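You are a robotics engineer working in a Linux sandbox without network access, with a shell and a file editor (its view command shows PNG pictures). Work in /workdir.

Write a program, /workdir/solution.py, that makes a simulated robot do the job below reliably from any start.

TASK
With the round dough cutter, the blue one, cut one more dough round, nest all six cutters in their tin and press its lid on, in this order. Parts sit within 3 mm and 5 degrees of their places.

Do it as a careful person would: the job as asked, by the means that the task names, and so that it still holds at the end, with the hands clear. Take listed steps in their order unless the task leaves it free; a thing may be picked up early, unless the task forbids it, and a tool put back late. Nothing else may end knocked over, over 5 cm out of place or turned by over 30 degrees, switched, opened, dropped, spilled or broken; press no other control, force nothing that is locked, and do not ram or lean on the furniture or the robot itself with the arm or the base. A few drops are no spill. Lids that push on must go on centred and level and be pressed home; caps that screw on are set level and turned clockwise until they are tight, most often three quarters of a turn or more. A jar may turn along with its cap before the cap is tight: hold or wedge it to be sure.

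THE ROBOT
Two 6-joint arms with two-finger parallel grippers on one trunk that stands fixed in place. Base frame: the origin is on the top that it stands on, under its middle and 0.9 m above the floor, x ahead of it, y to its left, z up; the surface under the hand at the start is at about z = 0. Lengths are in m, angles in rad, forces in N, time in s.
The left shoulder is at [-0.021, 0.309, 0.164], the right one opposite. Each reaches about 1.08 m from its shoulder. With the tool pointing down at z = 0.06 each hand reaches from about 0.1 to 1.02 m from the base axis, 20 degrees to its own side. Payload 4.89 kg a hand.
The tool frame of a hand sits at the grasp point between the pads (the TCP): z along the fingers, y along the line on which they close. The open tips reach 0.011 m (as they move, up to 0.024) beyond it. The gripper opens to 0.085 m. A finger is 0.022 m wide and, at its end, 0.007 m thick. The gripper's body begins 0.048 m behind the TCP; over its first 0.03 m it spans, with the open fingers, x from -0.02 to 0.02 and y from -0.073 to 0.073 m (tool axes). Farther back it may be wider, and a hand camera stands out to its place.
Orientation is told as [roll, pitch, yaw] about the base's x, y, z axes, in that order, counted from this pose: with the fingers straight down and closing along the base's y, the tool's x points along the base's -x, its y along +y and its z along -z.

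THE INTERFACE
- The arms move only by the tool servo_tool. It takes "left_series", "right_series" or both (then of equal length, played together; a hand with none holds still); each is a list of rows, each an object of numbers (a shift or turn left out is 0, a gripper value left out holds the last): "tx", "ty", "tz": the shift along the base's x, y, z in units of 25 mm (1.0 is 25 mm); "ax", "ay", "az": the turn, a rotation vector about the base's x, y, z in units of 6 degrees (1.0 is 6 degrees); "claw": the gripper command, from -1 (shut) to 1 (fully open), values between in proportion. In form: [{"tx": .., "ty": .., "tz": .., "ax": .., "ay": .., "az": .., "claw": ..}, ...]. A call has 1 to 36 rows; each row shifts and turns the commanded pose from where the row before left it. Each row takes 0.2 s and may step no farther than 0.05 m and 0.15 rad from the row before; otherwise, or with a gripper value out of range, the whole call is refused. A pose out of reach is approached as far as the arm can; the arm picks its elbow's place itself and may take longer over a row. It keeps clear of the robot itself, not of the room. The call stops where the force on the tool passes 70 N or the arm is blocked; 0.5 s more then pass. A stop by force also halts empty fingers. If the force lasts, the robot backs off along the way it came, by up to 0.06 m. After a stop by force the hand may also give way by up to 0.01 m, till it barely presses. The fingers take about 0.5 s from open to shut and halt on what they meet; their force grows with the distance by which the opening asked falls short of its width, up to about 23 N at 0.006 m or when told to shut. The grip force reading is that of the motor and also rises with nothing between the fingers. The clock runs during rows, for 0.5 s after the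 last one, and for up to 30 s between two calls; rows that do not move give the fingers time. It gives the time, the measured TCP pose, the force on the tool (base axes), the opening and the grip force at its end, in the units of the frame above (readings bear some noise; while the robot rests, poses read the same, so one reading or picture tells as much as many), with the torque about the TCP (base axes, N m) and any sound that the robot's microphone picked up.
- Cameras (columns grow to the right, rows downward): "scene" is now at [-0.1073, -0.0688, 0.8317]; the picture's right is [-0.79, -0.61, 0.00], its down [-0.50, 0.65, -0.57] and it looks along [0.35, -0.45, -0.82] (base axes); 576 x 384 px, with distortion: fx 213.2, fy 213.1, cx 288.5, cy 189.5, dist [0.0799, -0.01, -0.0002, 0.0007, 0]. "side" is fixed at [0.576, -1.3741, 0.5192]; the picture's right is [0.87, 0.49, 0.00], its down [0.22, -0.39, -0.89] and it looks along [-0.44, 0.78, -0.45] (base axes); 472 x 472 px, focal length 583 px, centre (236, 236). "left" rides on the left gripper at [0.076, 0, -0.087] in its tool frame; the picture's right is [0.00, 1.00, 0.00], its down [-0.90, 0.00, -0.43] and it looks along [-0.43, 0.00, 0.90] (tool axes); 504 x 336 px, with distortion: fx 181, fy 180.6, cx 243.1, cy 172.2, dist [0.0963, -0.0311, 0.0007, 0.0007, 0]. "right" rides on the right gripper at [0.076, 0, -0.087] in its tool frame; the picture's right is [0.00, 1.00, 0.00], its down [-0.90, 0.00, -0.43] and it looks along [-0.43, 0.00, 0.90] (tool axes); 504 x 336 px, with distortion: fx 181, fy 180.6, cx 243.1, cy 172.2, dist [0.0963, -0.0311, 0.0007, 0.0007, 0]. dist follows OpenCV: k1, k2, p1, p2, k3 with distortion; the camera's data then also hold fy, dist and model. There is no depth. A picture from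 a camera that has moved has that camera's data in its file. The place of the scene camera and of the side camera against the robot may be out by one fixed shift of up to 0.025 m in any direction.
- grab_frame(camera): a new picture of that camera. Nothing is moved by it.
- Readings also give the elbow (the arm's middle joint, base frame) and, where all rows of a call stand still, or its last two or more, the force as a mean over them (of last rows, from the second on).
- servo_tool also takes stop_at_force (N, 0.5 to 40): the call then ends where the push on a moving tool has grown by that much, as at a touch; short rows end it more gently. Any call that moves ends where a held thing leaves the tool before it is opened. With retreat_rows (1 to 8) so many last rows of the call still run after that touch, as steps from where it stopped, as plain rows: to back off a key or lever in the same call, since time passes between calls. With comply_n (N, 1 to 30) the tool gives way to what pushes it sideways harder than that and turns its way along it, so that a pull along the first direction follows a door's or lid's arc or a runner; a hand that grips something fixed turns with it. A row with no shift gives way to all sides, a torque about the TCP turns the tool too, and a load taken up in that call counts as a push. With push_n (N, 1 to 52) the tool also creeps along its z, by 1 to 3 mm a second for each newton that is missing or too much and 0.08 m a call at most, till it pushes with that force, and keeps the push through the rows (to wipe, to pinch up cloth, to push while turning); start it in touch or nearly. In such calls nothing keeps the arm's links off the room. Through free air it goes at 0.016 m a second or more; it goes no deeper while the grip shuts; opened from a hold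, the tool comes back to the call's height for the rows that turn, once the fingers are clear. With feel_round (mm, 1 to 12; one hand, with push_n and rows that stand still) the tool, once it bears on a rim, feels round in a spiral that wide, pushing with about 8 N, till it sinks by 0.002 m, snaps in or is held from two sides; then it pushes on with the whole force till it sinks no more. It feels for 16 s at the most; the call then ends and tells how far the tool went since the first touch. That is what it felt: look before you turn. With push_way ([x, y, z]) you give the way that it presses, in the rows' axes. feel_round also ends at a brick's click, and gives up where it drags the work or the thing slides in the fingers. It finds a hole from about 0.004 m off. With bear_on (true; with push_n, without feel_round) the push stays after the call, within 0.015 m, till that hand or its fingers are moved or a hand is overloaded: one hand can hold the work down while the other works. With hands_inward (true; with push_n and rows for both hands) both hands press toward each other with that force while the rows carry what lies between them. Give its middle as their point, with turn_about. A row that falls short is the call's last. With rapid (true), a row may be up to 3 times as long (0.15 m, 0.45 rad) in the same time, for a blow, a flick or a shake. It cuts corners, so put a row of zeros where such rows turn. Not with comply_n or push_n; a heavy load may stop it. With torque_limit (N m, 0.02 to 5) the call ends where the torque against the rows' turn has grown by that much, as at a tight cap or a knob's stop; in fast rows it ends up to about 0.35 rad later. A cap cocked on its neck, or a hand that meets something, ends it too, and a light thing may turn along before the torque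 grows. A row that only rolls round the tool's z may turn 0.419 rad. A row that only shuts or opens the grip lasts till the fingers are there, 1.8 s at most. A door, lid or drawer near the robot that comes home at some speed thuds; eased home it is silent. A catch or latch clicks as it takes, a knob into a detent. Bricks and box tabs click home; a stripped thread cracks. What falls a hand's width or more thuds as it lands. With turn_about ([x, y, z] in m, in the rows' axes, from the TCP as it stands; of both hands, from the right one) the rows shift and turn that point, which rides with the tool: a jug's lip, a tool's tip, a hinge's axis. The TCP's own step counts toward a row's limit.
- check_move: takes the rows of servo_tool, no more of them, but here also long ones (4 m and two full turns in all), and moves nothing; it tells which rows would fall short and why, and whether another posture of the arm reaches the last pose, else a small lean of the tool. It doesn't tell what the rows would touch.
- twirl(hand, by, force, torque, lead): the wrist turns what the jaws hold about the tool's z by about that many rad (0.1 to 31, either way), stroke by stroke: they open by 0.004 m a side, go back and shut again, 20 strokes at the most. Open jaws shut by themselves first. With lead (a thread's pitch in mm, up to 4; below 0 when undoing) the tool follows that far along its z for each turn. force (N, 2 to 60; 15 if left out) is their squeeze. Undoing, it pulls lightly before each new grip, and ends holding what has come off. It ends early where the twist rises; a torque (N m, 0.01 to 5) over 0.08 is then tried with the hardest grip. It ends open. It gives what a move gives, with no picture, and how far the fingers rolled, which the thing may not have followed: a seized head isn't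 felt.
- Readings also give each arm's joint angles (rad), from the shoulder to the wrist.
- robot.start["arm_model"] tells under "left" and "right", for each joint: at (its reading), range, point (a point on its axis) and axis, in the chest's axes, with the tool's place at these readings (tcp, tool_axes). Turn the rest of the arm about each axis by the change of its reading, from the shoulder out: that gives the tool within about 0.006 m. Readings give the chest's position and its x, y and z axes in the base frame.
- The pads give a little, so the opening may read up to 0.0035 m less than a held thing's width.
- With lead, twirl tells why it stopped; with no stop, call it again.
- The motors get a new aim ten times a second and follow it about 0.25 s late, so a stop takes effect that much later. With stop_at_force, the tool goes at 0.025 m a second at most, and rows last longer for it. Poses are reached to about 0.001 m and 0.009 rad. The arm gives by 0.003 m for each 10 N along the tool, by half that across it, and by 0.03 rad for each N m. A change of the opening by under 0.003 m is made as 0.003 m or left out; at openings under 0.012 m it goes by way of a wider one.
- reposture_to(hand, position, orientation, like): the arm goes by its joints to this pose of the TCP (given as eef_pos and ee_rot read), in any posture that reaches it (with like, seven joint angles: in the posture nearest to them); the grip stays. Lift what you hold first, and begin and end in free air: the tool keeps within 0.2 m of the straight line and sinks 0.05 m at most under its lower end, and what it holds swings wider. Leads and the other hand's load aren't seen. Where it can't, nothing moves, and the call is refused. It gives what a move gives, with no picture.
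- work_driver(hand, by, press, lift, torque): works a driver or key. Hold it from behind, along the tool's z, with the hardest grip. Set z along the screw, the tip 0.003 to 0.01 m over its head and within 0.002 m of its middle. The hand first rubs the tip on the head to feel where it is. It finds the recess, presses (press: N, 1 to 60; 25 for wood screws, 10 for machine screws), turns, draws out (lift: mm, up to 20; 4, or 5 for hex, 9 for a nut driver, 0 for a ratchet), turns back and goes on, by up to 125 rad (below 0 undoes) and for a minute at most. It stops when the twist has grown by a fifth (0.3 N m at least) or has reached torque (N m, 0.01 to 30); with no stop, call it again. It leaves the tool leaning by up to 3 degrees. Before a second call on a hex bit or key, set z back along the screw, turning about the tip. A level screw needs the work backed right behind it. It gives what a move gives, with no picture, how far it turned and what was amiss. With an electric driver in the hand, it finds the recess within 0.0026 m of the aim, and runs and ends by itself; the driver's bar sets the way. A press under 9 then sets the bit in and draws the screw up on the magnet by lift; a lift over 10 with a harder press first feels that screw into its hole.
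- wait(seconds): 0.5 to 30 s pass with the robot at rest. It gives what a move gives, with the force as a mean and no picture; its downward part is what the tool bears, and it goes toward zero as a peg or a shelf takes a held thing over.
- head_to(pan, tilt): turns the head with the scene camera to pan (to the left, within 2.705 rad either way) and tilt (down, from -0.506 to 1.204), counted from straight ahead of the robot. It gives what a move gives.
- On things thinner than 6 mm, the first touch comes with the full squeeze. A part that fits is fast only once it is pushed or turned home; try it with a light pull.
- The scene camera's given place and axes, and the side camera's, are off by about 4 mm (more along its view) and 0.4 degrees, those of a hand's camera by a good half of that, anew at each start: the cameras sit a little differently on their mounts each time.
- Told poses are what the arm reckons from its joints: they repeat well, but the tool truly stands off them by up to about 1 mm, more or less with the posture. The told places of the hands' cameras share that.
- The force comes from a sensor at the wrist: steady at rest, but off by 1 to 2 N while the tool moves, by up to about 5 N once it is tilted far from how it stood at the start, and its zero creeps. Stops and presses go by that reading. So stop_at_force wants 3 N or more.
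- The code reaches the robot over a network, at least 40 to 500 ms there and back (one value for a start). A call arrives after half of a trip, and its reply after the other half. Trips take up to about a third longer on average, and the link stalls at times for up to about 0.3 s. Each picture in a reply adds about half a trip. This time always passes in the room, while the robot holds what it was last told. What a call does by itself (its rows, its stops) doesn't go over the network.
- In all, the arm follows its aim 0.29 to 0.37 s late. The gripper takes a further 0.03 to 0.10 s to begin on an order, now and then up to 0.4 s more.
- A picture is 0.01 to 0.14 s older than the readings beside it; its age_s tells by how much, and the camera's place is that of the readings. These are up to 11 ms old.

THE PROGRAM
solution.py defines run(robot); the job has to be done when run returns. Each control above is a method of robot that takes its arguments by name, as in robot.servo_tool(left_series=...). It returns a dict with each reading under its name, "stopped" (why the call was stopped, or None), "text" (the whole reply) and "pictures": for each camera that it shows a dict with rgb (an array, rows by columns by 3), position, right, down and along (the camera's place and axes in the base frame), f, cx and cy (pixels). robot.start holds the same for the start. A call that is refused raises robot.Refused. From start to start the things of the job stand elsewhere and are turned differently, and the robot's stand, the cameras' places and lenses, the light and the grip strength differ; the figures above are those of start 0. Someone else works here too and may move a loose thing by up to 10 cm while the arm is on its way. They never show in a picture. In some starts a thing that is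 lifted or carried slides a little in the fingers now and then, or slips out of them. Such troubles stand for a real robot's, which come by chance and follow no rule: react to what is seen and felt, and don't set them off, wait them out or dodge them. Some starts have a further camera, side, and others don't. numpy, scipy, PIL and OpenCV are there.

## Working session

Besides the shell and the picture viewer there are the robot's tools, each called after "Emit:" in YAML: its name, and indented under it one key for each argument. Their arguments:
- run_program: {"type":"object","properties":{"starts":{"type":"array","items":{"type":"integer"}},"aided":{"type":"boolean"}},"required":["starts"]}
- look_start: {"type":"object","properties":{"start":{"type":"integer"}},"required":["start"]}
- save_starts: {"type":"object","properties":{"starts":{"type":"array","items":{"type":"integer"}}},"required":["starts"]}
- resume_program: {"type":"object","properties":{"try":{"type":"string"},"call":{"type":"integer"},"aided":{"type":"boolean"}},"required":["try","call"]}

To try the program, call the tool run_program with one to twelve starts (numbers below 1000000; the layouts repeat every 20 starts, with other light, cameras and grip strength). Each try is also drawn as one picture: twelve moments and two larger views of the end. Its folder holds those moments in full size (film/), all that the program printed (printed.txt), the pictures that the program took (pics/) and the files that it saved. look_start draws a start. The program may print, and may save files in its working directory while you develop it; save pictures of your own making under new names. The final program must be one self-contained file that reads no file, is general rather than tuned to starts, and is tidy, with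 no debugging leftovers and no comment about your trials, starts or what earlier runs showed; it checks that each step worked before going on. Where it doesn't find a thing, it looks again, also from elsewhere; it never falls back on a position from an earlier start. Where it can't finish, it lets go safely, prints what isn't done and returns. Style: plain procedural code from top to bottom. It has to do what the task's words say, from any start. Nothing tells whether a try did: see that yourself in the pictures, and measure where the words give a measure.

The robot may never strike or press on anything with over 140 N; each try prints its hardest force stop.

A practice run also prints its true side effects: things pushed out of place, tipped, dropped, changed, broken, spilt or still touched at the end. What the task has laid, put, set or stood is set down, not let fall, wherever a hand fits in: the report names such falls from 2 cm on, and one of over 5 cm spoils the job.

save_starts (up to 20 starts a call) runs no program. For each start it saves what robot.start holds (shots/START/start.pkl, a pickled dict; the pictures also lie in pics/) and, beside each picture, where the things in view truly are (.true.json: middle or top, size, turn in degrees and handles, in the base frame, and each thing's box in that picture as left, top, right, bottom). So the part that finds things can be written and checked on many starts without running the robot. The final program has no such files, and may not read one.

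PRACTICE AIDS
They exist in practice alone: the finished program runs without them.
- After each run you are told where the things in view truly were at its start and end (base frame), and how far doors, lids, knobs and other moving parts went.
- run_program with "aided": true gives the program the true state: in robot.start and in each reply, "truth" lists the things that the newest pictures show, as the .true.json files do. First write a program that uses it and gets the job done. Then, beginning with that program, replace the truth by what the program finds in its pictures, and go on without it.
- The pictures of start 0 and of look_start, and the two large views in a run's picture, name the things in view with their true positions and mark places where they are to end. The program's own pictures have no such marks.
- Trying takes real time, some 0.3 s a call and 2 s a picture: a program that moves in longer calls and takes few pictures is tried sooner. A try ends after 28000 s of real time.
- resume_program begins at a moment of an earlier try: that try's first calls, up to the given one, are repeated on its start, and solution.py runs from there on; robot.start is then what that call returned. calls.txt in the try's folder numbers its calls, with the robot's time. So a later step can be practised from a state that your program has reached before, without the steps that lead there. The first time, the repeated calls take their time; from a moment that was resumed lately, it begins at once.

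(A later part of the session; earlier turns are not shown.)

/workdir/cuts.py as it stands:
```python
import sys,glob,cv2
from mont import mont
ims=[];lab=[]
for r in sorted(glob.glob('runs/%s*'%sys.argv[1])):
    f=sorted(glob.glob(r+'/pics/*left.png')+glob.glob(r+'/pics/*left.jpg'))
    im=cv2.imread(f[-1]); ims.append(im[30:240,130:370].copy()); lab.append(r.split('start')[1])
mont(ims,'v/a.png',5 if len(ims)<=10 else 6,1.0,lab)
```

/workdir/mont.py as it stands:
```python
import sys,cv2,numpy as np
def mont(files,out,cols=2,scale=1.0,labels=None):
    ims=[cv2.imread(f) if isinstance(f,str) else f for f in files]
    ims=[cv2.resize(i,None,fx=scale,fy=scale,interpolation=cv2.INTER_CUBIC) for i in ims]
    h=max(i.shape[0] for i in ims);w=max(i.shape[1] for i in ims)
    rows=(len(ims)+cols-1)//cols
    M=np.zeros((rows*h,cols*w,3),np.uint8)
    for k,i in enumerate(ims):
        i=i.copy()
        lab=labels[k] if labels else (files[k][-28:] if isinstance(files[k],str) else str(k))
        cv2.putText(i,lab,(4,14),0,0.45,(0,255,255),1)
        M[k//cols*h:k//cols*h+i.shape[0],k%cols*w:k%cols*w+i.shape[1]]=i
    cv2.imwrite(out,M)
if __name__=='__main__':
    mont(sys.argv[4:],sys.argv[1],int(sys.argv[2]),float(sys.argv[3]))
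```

Emit:
run_program:
  starts: [520,521,522,523,524,525,526,527,528,529]

```text
start 520: the program ran to its end; ended at 312 s after 201 calls; force stops 0; side effects: none; picture: runs/077_start520/film.png
truly, at the start (base frame, m): round dough cutter middle [0.302, -0.232, 0.025], turned -83.0 degrees; dough sheet middle [0.389, -0.266, 0.004]; cutter tin middle [0.181, -0.687, 0.022], turned -93.0 degrees; giant dough cutter middle [0.03, -0.761, 0.017], turned 172.0 degrees; wide dough cutter middle [0.162, -0.815, 0.017], turned -90.0 degrees; large dough cutter middle [0.213, -0.921, 0.017], turned 175.0 degrees; small dough cutter middle [0.324, -0.638, 0.017], turned -102.0 degrees; tiny dough cutter middle [0.306, -0.715, 0.017], turned -78.0 degrees; cutter tin lid middle [0.059, -0.973, 0.019], turned 19.0 degrees; serving plate middle [0.45, -0.83, 0.01], turned -90.0 degrees; mug middle [0.51, -0.985, 0.048], turned -150.0 degrees; kitchen scale middle [0.32, -1.07, 0.009], turned -90.0 degrees; rolling pin middle [0.43, 0.19, 0.028], turned 2.0 degrees; kitchen scale tare button middle [0.234, -1.125, 0.019], slid to -0.0 (shut 0.0, open 0.002); kettle switch middle [0.606, -1.032, 0.038], turned to -0.0 degrees (shut 0.0, open 14.0); measuring jug middle [0.64, -0.815, 0.073], turned -120.0 degrees
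truly, at the end (base frame, m): round dough cutter middle [0.18, -0.689, 0.021], turned -163.0 degrees; dough sheet middle [0.389, -0.266, 0.005]; cutter tin middle [0.181, -0.689, 0.022], turned -93.0 degrees; giant dough cutter middle [0.181, -0.689, 0.021], turned -160.0 degrees; wide dough cutter middle [0.181, -0.689, 0.021], turned -109.0 degrees; large dough cutter middle [0.181, -0.689, 0.021], turned -177.0 degrees; small dough cutter middle [0.181, -0.689, 0.021], turned -128.0 degrees; tiny dough cutter middle [0.181, -0.689, 0.021], turned -92.0 degrees; cutter tin lid middle [0.181, -0.689, 0.053], turned 44.0 degrees; rolling pin middle [0.43, 0.19, 0.028], turned 2.0 degrees; serving plate middle [0.45, -0.83, 0.01], turned -90.0 degrees; dough round middle [0.284, -0.364, 0.005]; dough scrap middle [0.252, -0.345, 0.004]; dough round middle [0.274, -0.304, 0.006]; kitchen scale middle [0.32, -1.07, 0.009], turned -90.0 degrees
truly, parts that move: kitchen scale tare button slides from 0 (shut) to 2 (open) mm: -0 at the start, -0 to -0 on the way, -0 at the end; kettle switch turns from 0 (shut) to 14 (open) degrees: -0 at the start, -0 to -0 on the way, -0 at the end; pan cupboard door turns from 0 (shut) to 108 (open) degrees: 0 at the start, 0 to 0 on the way, 0 at the end
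Done: a round is cut, the six cutters are nested and the lid is on.

start 521: the program ran to its end; ended at 370 s after 200 calls; force stops 0; side effects: none; picture: runs/077_start521/film.png
truly, at the start (base frame, m): round dough cutter middle [0.301, -0.232, 0.025], turned -94.0 degrees; dough sheet middle [0.389, -0.266, 0.004]; cutter tin middle [0.182, -0.681, 0.022], turned -94.0 degrees; giant dough cutter middle [0.025, -0.779, 0.017], turned 158.0 degrees; wide dough cutter middle [0.162, -0.815, 0.017], turned -90.0 degrees; large dough cutter middle [0.277, -0.885, 0.017], turned -29.0 degrees; small dough cutter middle [0.298, -0.722, 0.017], turned -145.0 degrees; tiny dough cutter middle [0.348, -0.653, 0.017], turned 91.0 degrees; cutter tin lid middle [0.055, -0.974, 0.019], turned 114.0 degrees; serving plate middle [0.45, -0.83, 0.01], turned -90.0 degrees; mug middle [0.51, -0.985, 0.048], turned -150.0 degrees; kitchen scale middle [0.32, -1.07, 0.009], turned -90.0 degrees; kitchen scale tare button middle [0.234, -1.125, 0.019], slid to -0.0 (shut 0.0, open 0.002); silicone baking mat middle [0.45, -0.25, 0.0], its own corners [[0.199, 0.1, 0.0], [0.198, -0.6, 0.0], [0.701, -0.6, 0.0], [0.702, 0.1, 0.0]], 99% lying open; measuring jug middle [0.64, -0.815, 0.073], turned -120.0 degrees; kettle switch middle [0.606, -1.032, 0.038], turned to -0.0 degrees (shut 0.0, open 14.0)
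truly, at the end (base frame, m): round dough cutter middle [0.183, -0.683, 0.021], turned -172.0 degrees; dough sheet middle [0.389, -0.266, 0.005]; cutter tin middle [0.183, -0.683, 0.022], turned -94.0 degrees; giant dough cutter middle [0.182, -0.684, 0.021], turned -171.0 degrees; wide dough cutter middle [0.182, -0.684, 0.021], turned -79.0 degrees; large dough cutter middle [0.183, -0.683, 0.021], turned -28.0 degrees; small dough cutter middle [0.183, -0.683, 0.021], turned -158.0 degrees; tiny dough cutter middle [0.183, -0.684, 0.021], turned 65.0 degrees; cutter tin lid middle [0.183, -0.683, 0.053], turned 140.0 degrees; rolling pin middle [0.43, 0.19, 0.028], turned 2.0 degrees; serving plate middle [0.45, -0.83, 0.01], turned -90.0 degrees; dough round middle [0.284, -0.364, 0.005]; dough scrap middle [0.252, -0.345, 0.004]; dough round middle [0.274, -0.304, 0.006]; artificial mandarin plant middle [0.568, -0.518, 0.119], turned -40.0 degrees
truly, parts that move: kitchen scale tare button slides from 0 (shut) to 2 (open) mm: -0 at the start, -0 to -0 on the way, -0 at the end; kettle switch turns from 0 (shut) to 14 (open) degrees: -0 at the start, -0 to -0 on the way, -0 at the end; pan cupboard door turns from 0 (shut) to 108 (open) degrees: 0 at the start, 0 to 0 on the way, 0 at the end
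Done: a round is cut, the six cutters are nested and the lid is on.

start 522: the program ran to its end; ended at 386 s after 268 calls; force stops 0; side effects: none; picture: runs/077_start522/film.png
truly, at the start (base frame, m): round dough cutter middle [0.217, -0.413, 0.018], turned -105.0 degrees; dough sheet middle [0.389, -0.166, 0.004]; cutter tin middle [0.183, -0.588, 0.022], turned -92.0 degrees; giant dough cutter middle [0.012, -0.66, 0.017], turned 120.0 degrees; wide dough cutter middle [0.162, -0.715, 0.017], turned -90.0 degrees; large dough cutter middle [0.269, -0.775, 0.017], turned -21.0 degrees; small dough cutter middle [0.307, -0.64, 0.017], turned -106.0 degrees; tiny dough cutter middle [0.352, -0.55, 0.017], turned 74.0 degrees; cutter tin lid middle [0.056, -0.883, 0.019], turned -126.0 degrees; kitchen scale tare button middle [0.234, -1.025, 0.019], slid to -0.0 (shut 0.0, open 0.002); kitchen scale middle [0.32, -0.97, 0.009], turned -90.0 degrees; silicone baking mat middle [0.45, -0.15, 0.0], its own corners [[0.199, 0.2, 0.0], [0.198, -0.5, 0.0], [0.701, -0.5, 0.0], [0.702, 0.2, 0.0]], 99% lying open; dough round middle [0.274, -0.204, 0.006]; dough scrap middle [0.252, -0.245, 0.004]; dough round middle [0.284, -0.264, 0.005]; mug middle [0.51, -0.885, 0.048], turned -150.0 degrees
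truly, at the end (base frame, m): round dough cutter middle [0.183, -0.588, 0.021], turned -87.0 degrees; dough sheet middle [0.389, -0.166, 0.005]; cutter tin middle [0.183, -0.587, 0.022], turned -92.0 degrees; giant dough cutter middle [0.184, -0.588, 0.021], turned 170.0 degrees; wide dough cutter middle [0.183, -0.588, 0.021], turned -75.0 degrees; large dough cutter middle [0.183, -0.586, 0.021], turned 74.0 degrees; small dough cutter middle [0.184, -0.588, 0.021], turned -29.0 degrees; tiny dough cutter middle [0.183, -0.587, 0.021], turned 134.0 degrees; cutter tin lid middle [0.183, -0.587, 0.053], turned 1.0 degrees; serving plate middle [0.45, -0.73, 0.01], turned -90.0 degrees; rolling pin middle [0.43, 0.29, 0.028], turned 2.0 degrees; silicone baking mat middle [0.45, -0.15, 0.0], its own corners [[0.199, 0.2, 0.0], [0.199, -0.5, 0.0], [0.701, -0.5, 0.0], [0.702, 0.2, 0.0]], 99% lying open; dough round middle [0.284, -0.264, 0.005]; dough scrap middle [0.253, -0.245, 0.004]; dough round middle [0.274, -0.204, 0.006]; kitchen scale middle [0.32, -0.97, 0.009], turned -90.0 degrees
truly, parts that move: kitchen scale tare button slides from 0 (shut) to 2 (open) mm: -0 at the start, -0 to -0 on the way, -0 at the end
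A thing slipped out of the left hand.
Done: a round is cut, the six cutters are nested and the lid is on.

start 523: the program ran to its end; ended at 259 s after 193 calls; force stops 0; side effects: none; picture: runs/077_start523/film.png
truly, at the start (base frame, m): round dough cutter middle [0.302, -0.232, 0.025], turned -83.0 degrees; dough sheet middle [0.389, -0.266, 0.004]; cutter tin middle [0.191, -0.674, 0.022], turned -88.0 degrees; giant dough cutter middle [0.018, -0.818, 0.017], turned -157.0 degrees; wide dough cutter middle [0.162, -0.815, 0.017], turned -90.0 degrees; large dough cutter middle [0.272, -0.88, 0.017], turned -21.0 degrees; small dough cutter middle [0.306, -0.767, 0.017], turned -170.0 degrees; tiny dough cutter middle [0.326, -0.686, 0.017], turned -166.0 degrees; cutter tin lid middle [0.039, -1.018, 0.019], turned 4.0 degrees; silicone baking mat middle [0.45, -0.25, 0.0], its own corners [[0.199, 0.1, 0.0], [0.198, -0.6, 0.0], [0.701, -0.6, 0.0], [0.702, 0.1, 0.0]], 99% lying open; rolling pin middle [0.43, 0.19, 0.028], turned 2.0 degrees; serving plate middle [0.45, -0.83, 0.01], turned -90.0 degrees; mug middle [0.51, -0.985, 0.048], turned -150.0 degrees; kitchen scale middle [0.32, -1.07, 0.009], turned -90.0 degrees; dough round middle [0.274, -0.304, 0.006]; kettle lid middle [0.715, -1.017, 0.215], turned to -0.0 degrees (shut 0.0, open 82.0)
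truly, at the end (base frame, m): round dough cutter middle [0.191, -0.677, 0.021], turned -168.0 degrees; dough sheet middle [0.389, -0.266, 0.005]; cutter tin middle [0.191, -0.676, 0.022], turned -88.0 degrees; giant dough cutter middle [0.19, -0.677, 0.021], turned -124.0 degrees; wide dough cutter middle [0.19, -0.677, 0.021], turned -76.0 degrees; large dough cutter middle [0.192, -0.676, 0.021], turned -19.0 degrees; small dough cutter middle [0.192, -0.677, 0.021], turned -177.0 degrees; tiny dough cutter middle [0.192, -0.676, 0.021], turned 176.0 degrees; cutter tin lid middle [0.191, -0.676, 0.053], turned 33.0 degrees; rolling pin middle [0.43, 0.19, 0.028], turned 2.0 degrees; serving plate middle [0.45, -0.83, 0.01], turned -90.0 degrees; dough round middle [0.284, -0.364, 0.005]; dough scrap middle [0.252, -0.345, 0.004]; dough round middle [0.274, -0.304, 0.006]; artificial mandarin plant middle [0.568, -0.518, 0.119], turned -40.0 degrees
truly, parts that move: kettle lid turns from 0 (shut) to 82 (open) degrees: -0 at the start, -0 to -0 on the way, -0 at the end; kitchen scale tare button slides from 0 (shut) to 2 (open) mm: -0 at the start, -0 to -0 on the way, -0 at the end; pan cupboard door turns from 0 (shut) to 108 (open) degrees: 0 at the start, 0 to 0 on the way, 0 at the end
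Done: a round is cut, the six cutters are nested and the lid is on.

start 524: the program ran to its end; ended at 302 s after 201 calls; force stops 0; side effects: none; picture: runs/077_start524/film.png
truly, at the start (base frame, m): round dough cutter middle [0.216, -0.194, 0.018], turned 94.0 degrees; dough sheet middle [0.389, -0.266, 0.004]; cutter tin middle [0.185, -0.669, 0.022], turned -91.0 degrees; giant dough cutter middle [-0.029, -0.695, 0.017], turned 175.0 degrees; wide dough cutter middle [0.162, -0.815, 0.017], turned -90.0 degrees; large dough cutter middle [0.275, -0.875, 0.017], turned -33.0 degrees; small dough cutter middle [0.3, -0.771, 0.017], turned -51.0 degrees; tiny dough cutter middle [0.335, -0.691, 0.017], turned 141.0 degrees; cutter tin lid middle [0.011, -0.942, 0.019], turned 80.0 degrees; mug middle [0.51, -0.985, 0.048], turned -150.0 degrees; serving plate middle [0.45, -0.83, 0.01], turned -90.0 degrees; kitchen scale middle [0.32, -1.07, 0.009], turned -90.0 degrees; rolling pin middle [0.43, 0.19, 0.028], turned 2.0 degrees; silicone baking mat middle [0.45, -0.25, 0.0], its own corners [[0.199, 0.1, 0.0], [0.198, -0.6, 0.0], [0.701, -0.6, 0.0], [0.702, 0.1, 0.0]], 99% lying open; kettle lid middle [0.715, -1.017, 0.215], turned to -0.0 degrees (shut 0.0, open 82.0); measuring jug middle [0.64, -0.815, 0.073], turned -120.0 degrees
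truly, at the end (base frame, m): round dough cutter middle [0.185, -0.67, 0.021], turned 38.0 degrees; dough sheet middle [0.387, -0.267, 0.005]; cutter tin middle [0.184, -0.67, 0.022], turned -91.0 degrees; giant dough cutter middle [0.184, -0.671, 0.021], turned -143.0 degrees; wide dough cutter middle [0.184, -0.67, 0.021], turned -80.0 degrees; large dough cutter middle [0.185, -0.67, 0.021], turned -32.0 degrees; small dough cutter middle [0.184, -0.671, 0.021], turned -58.0 degrees; tiny dough cutter middle [0.185, -0.67, 0.021], turned 123.0 degrees; cutter tin lid middle [0.184, -0.67, 0.053], turned 111.0 degrees; rolling pin middle [0.43, 0.19, 0.028], turned 2.0 degrees; serving plate middle [0.45, -0.83, 0.01], turned -90.0 degrees; dough round middle [0.283, -0.366, 0.005]; dough scrap middle [0.251, -0.347, 0.004]; dough round middle [0.272, -0.306, 0.006]; artificial mandarin plant middle [0.568, -0.517, 0.119], turned -40.0 degrees
truly, parts that move: kettle lid turns from 0 (shut) to 82 (open) degrees: -0 at the start, -0 to -0 on the way, -0 at the end; kitchen scale tare button slides from 0 (shut) to 2 (open) mm: -0 at the start, -0 to -0 on the way, -0 at the end; pan cupboard door turns from 0 (shut) to 108 (open) degrees: 0 at the start, 0 to 0 on the way, 0 at the end
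Done: a round is cut, the six cutters are nested and the lid is on.

start 525: the program ran to its end; ended at 324 s after 193 calls; force stops 0; side effects: none; picture: runs/077_start525/film.png
truly, at the start (base frame, m): round dough cutter middle [0.309, -0.228, 0.025], turned -88.0 degrees; dough sheet middle [0.389, -0.266, 0.004]; cutter tin middle [0.188, -0.675, 0.022], turned -90.0 degrees; giant dough cutter middle [0.023, -0.631, 0.017], turned 42.0 degrees; wide dough cutter middle [0.162, -0.815, 0.017], turned -90.0 degrees; large dough cutter middle [0.281, -0.879, 0.017], turned -28.0 degrees; small dough cutter middle [0.296, -0.767, 0.017], turned -60.0 degrees; tiny dough cutter middle [0.307, -0.691, 0.017], turned -80.0 degrees; cutter tin lid middle [0.079, -0.982, 0.019], turned 176.0 degrees; serving plate middle [0.45, -0.83, 0.01], turned -90.0 degrees; mug middle [0.51, -0.985, 0.048], turned -150.0 degrees; kitchen scale middle [0.32, -1.07, 0.009], turned -90.0 degrees; kitchen scale tare button middle [0.234, -1.125, 0.019], slid to -0.0 (shut 0.0, open 0.002); measuring jug middle [0.64, -0.815, 0.073], turned -120.0 degrees; kettle switch middle [0.606, -1.032, 0.038], turned to -0.0 degrees (shut 0.0, open 14.0); sponge middle [0.515, -1.12, 0.016]
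truly, at the end (base frame, m): round dough cutter middle [0.188, -0.676, 0.021], turned -155.0 degrees; dough sheet middle [0.389, -0.266, 0.005]; cutter tin middle [0.188, -0.677, 0.022], turned -90.0 degrees; giant dough cutter middle [0.188, -0.678, 0.021], turned 76.0 degrees; wide dough cutter middle [0.189, -0.677, 0.021], turned -78.0 degrees; large dough cutter middle [0.188, -0.678, 0.021], turned -26.0 degrees; small dough cutter middle [0.189, -0.677, 0.021], turned -68.0 degrees; tiny dough cutter middle [0.189, -0.678, 0.021], turned -96.0 degrees; cutter tin lid middle [0.188, -0.677, 0.053], turned -160.0 degrees; rolling pin middle [0.43, 0.19, 0.028], turned 2.0 degrees; serving plate middle [0.45, -0.83, 0.01], turned -90.0 degrees; dough round middle [0.284, -0.364, 0.005]; dough scrap middle [0.252, -0.345, 0.004]; dough round middle [0.274, -0.304, 0.006]; artificial mandarin plant middle [0.568, -0.518, 0.119], turned -40.0 degrees
truly, parts that move: kitchen scale tare button slides from 0 (shut) to 2 (open) mm: -0 at the start, -0 to -0 on the way, -0 at the end; kettle switch turns from 0 (shut) to 14 (open) degrees: -0 at the start, -0 to -0 on the way, -0 at the end
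Done: a round is cut, the six cutters are nested and the lid is on.

start 526: the program ran to its end; ended at 256 s after 183 calls; force stops 0; side effects: none; picture: runs/077_start526/film.png
truly, at the start (base frame, m): round dough cutter middle [0.305, -0.232, 0.025], turned -86.0 degrees; dough sheet middle [0.389, -0.266, 0.004]; cutter tin middle [0.183, -0.681, 0.022], turned -85.0 degrees; giant dough cutter middle [0.0, -0.649, 0.017], turned 166.0 degrees; wide dough cutter middle [0.162, -0.815, 0.017], turned -90.0 degrees; large dough cutter middle [0.271, -0.883, 0.017], turned -53.0 degrees; small dough cutter middle [0.289, -0.752, 0.017], turned -69.0 degrees; tiny dough cutter middle [0.346, -0.671, 0.017], turned -31.0 degrees; cutter tin lid middle [0.076, -0.951, 0.019], turned 98.0 degrees; serving plate middle [0.45, -0.83, 0.01], turned -90.0 degrees; mug middle [0.51, -0.985, 0.048], turned -150.0 degrees; kitchen scale middle [0.32, -1.07, 0.009], turned -90.0 degrees; silicone baking mat middle [0.45, -0.25, 0.0], its own corners [[0.199, 0.1, 0.0], [0.199, -0.6, 0.0], [0.702, -0.6, 0.0], [0.702, 0.1, 0.0]], 99% lying open; rolling pin middle [0.43, 0.19, 0.028], turned 2.0 degrees; measuring jug middle [0.64, -0.815, 0.073], turned -120.0 degrees; kettle lid middle [0.715, -1.017, 0.215], turned to -0.0 degrees (shut 0.0, open 82.0)
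truly, at the end (base frame, m): round dough cutter middle [0.182, -0.682, 0.021], turned -164.0 degrees; dough sheet middle [0.389, -0.266, 0.005]; cutter tin middle [0.183, -0.682, 0.022], turned -85.0 degrees; giant dough cutter middle [0.183, -0.681, 0.021], turned -155.0 degrees; wide dough cutter middle [0.183, -0.681, 0.021], turned -80.0 degrees; large dough cutter middle [0.184, -0.682, 0.021], turned -53.0 degrees; small dough cutter middle [0.183, -0.682, 0.021], turned -78.0 degrees; tiny dough cutter middle [0.183, -0.681, 0.021], turned -54.0 degrees; cutter tin lid middle [0.183, -0.682, 0.053], turned 121.0 degrees; rolling pin middle [0.43, 0.19, 0.028], turned 2.0 degrees; serving plate middle [0.45, -0.83, 0.01], turned -90.0 degrees; dough round middle [0.284, -0.364, 0.005]; dough scrap middle [0.252, -0.345, 0.004]; dough round middle [0.274, -0.304, 0.006]; artificial mandarin plant middle [0.569, -0.517, 0.119], turned -40.0 degrees
truly, parts that move: kettle lid turns from 0 (shut) to 82 (open) degrees: -0 at the start, -0 to -0 on the way, -0 at the end; kitchen scale tare button slides from 0 (shut) to 2 (open) mm: -0 at the start, -0 to -0 on the way, -0 at the end; pan cupboard door turns from 0 (shut) to 108 (open) degrees: 0 at the start, 0 to 0 on the way, 0 at the end
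Done: a round is cut, the six cutters are nested and the lid is on.

start 527: the program ran to its end; ended at 357 s after 199 calls; force stops 0; side effects: none; picture: runs/077_start527/film.png
truly, at the start (base frame, m): round dough cutter middle [0.302, -0.232, 0.025], turned -83.0 degrees; dough sheet middle [0.389, -0.266, 0.004]; cutter tin middle [0.188, -0.675, 0.022], turned -90.0 degrees; giant dough cutter middle [0.005, -0.733, 0.017], turned 117.0 degrees; wide dough cutter middle [0.162, -0.815, 0.017], turned -90.0 degrees; large dough cutter middle [0.284, -0.851, 0.017], turned 1.0 degrees; small dough cutter middle [0.29, -0.757, 0.017], turned -69.0 degrees; tiny dough cutter middle [0.369, -0.684, 0.017], turned 156.0 degrees; cutter tin lid middle [0.055, -1.062, 0.019], turned -73.0 degrees; mug middle [0.51, -0.985, 0.048], turned -150.0 degrees; serving plate middle [0.45, -0.83, 0.01], turned -90.0 degrees; silicone baking mat middle [0.45, -0.25, 0.0], its own corners [[0.199, 0.1, 0.0], [0.199, -0.6, 0.0], [0.702, -0.6, 0.0], [0.702, 0.1, 0.0]], 99% lying open; rolling pin middle [0.43, 0.19, 0.028], turned 2.0 degrees; kitchen scale middle [0.32, -1.07, 0.009], turned -90.0 degrees; dough round middle [0.274, -0.304, 0.006]; kettle lid middle [0.715, -1.017, 0.215], turned to -0.0 degrees (shut 0.0, open 82.0)
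truly, at the end (base frame, m): round dough cutter middle [0.187, -0.677, 0.021], turned -161.0 degrees; dough sheet middle [0.389, -0.266, 0.005]; cutter tin middle [0.187, -0.676, 0.022], turned -90.0 degrees; giant dough cutter middle [0.187, -0.675, 0.021], turned 154.0 degrees; wide dough cutter middle [0.188, -0.675, 0.021], turned -78.0 degrees; large dough cutter middle [0.188, -0.676, 0.021], turned 1.0 degrees; small dough cutter middle [0.187, -0.675, 0.021], turned -76.0 degrees; tiny dough cutter middle [0.187, -0.675, 0.021], turned 99.0 degrees; cutter tin lid middle [0.187, -0.676, 0.053], turned -45.0 degrees; rolling pin middle [0.43, 0.19, 0.028], turned 2.0 degrees; serving plate middle [0.45, -0.83, 0.01], turned -90.0 degrees; dough round middle [0.284, -0.364, 0.005]; dough scrap middle [0.252, -0.345, 0.004]; dough round middle [0.274, -0.304, 0.006]; artificial mandarin plant middle [0.569, -0.517, 0.119], turned -40.0 degrees
truly, parts that move: kettle lid turns from 0 (shut) to 82 (open) degrees: -0 at the start, -0 to -0 on the way, -0 at the end; kitchen scale tare button slides from 0 (shut) to 2 (open) mm: -0 at the start, -0 to -0 on the way, -0 at the end
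Done: a round is cut, the six cutters are nested and the lid is on.

start 528: the program ran to its end; ended at 261 s after 179 calls; force stops 0; side effects: none; picture: runs/077_start528/film.png
truly, at the start (base frame, m): round dough cutter middle [0.302, -0.232, 0.025], turned -83.0 degrees; dough sheet middle [0.389, -0.266, 0.004]; cutter tin middle [0.188, -0.675, 0.022], turned -90.0 degrees; giant dough cutter middle [-0.005, -0.731, 0.017], turned -75.0 degrees; wide dough cutter middle [0.16, -0.811, 0.017], turned -83.0 degrees; large dough cutter middle [0.222, -0.923, 0.017], turned -174.0 degrees; small dough cutter middle [0.291, -0.709, 0.017], turned -91.0 degrees; tiny dough cutter middle [0.355, -0.643, 0.017], turned 70.0 degrees; cutter tin lid middle [0.093, -1.065, 0.019], turned -14.0 degrees; serving plate middle [0.45, -0.83, 0.01], turned -90.0 degrees; mug middle [0.51, -0.985, 0.048], turned -150.0 degrees; kitchen scale middle [0.32, -1.07, 0.009], turned -90.0 degrees; rolling pin middle [0.43, 0.19, 0.028], turned 2.0 degrees; silicone baking mat middle [0.45, -0.25, 0.0], its own corners [[0.199, 0.1, 0.0], [0.198, -0.6, 0.0], [0.701, -0.6, 0.0], [0.702, 0.1, 0.0]], 99% lying open; kettle lid middle [0.715, -1.017, 0.215], turned to -0.0 degrees (shut 0.0, open 82.0); measuring jug middle [0.64, -0.815, 0.073], turned -120.0 degrees
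truly, at the end (base frame, m): round dough cutter middle [0.189, -0.677, 0.021], turned -160.0 degrees; dough sheet middle [0.389, -0.266, 0.005]; cutter tin middle [0.188, -0.676, 0.022], turned -90.0 degrees; giant dough cutter middle [0.189, -0.677, 0.021], turned -38.0 degrees; wide dough cutter middle [0.189, -0.677, 0.021], turned -72.0 degrees; large dough cutter middle [0.188, -0.677, 0.021], turned -165.0 degrees; small dough cutter middle [0.188, -0.677, 0.021], turned -72.0 degrees; tiny dough cutter middle [0.19, -0.677, 0.021], turned 44.0 degrees; cutter tin lid middle [0.188, -0.676, 0.053], turned 10.0 degrees; rolling pin middle [0.43, 0.19, 0.028], turned 2.0 degrees; serving plate middle [0.45, -0.83, 0.01], turned -90.0 degrees; dough round middle [0.284, -0.364, 0.005]; dough scrap middle [0.253, -0.345, 0.004]; dough round middle [0.274, -0.304, 0.006]; artificial mandarin plant middle [0.568, -0.518, 0.119], turned -40.0 degrees
truly, parts that move: kettle lid turns from 0 (shut) to 82 (open) degrees: -0 at the start, -0 to -0 on the way, -0 at the end; kitchen scale tare button slides from 0 (shut) to 2 (open) mm: -0 at the start, -0 to -0 on the way, -0 at the end
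Done: a round is cut, the six cutters are nested and the lid is on.

start 529: the program ran to its end; ended at 296 s after 177 calls; force stops 0; side effects: none; picture: runs/077_start529/film.png
truly, at the start (base frame, m): round dough cutter middle [0.302, -0.282, 0.025], turned -83.0 degrees; dough sheet middle [0.389, -0.316, 0.004]; cutter tin middle [0.195, -0.728, 0.022], turned -86.0 degrees; giant dough cutter middle [0.019, -0.676, 0.017], turned -68.0 degrees; wide dough cutter middle [0.166, -0.878, 0.017], turned -89.0 degrees; large dough cutter middle [0.285, -0.962, 0.017], turned -12.0 degrees; small dough cutter middle [0.282, -0.842, 0.017], turned 6.0 degrees; tiny dough cutter middle [0.298, -0.68, 0.017], turned -103.0 degrees; cutter tin lid middle [0.08, -1.066, 0.019], turned 95.0 degrees; serving plate middle [0.45, -0.88, 0.01], turned -90.0 degrees; mug middle [0.51, -1.035, 0.048], turned -150.0 degrees; kitchen scale middle [0.32, -1.12, 0.009], turned -90.0 degrees; measuring jug middle [0.64, -0.865, 0.073], turned -120.0 degrees; rolling pin middle [0.43, 0.14, 0.028], turned 2.0 degrees; kitchen scale tare button middle [0.234, -1.175, 0.019], slid to -0.0 (shut 0.0, open 0.002); bag of flour middle [0.82, 0.14, 0.094], turned -85.0 degrees
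truly, at the end (base frame, m): round dough cutter middle [0.195, -0.73, 0.021], turned -150.0 degrees; dough sheet middle [0.389, -0.316, 0.005]; cutter tin middle [0.195, -0.73, 0.022], turned -85.0 degrees; giant dough cutter middle [0.194, -0.73, 0.021], turned -35.0 degrees; wide dough cutter middle [0.194, -0.731, 0.021], turned -78.0 degrees; large dough cutter middle [0.195, -0.729, 0.021], turned -12.0 degrees; small dough cutter middle [0.195, -0.73, 0.021], turned 2.0 degrees; tiny dough cutter middle [0.194, -0.729, 0.021], turned -121.0 degrees; cutter tin lid middle [0.195, -0.73, 0.053], turned 117.0 degrees; rolling pin middle [0.43, 0.14, 0.028], turned 2.0 degrees; serving plate middle [0.45, -0.88, 0.01], turned -90.0 degrees; dough round middle [0.284, -0.414, 0.005]; dough scrap middle [0.252, -0.395, 0.004]; dough round middle [0.274, -0.354, 0.006]; artificial mandarin plant middle [0.569, -0.567, 0.119], turned -40.0 degrees
truly, parts that move: kitchen scale tare button slides from 0 (shut) to 2 (open) mm: -0 at the start, -0 to -0 on the way, -0 at the end
Done: a round is cut, the six cutters are nested and the lid is on.
```

```bash
cd /workdir; md5sum solution.py core.py runs/077_start520/solution.py; grep -c slipped runs/077*/printed.txt; python3 cuts.py 077
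```

```text
97b472c0dd4977641d5cf7cae6e12b05  solution.py
97b472c0dd4977641d5cf7cae6e12b05  core.py
97b472c0dd4977641d5cf7cae6e12b05  runs/077_start520/solution.py
runs/077_start520/printed.txt:0
runs/077_start521/printed.txt:0
runs/077_start522/printed.txt:1
runs/077_start523/printed.txt:0
runs/077_start524/printed.txt:0
runs/077_start525/printed.txt:0
runs/077_start526/printed.txt:0
runs/077_start527/printed.txt:0
runs/077_start528/printed.txt:0
runs/077_start529/printed.txt:0
```

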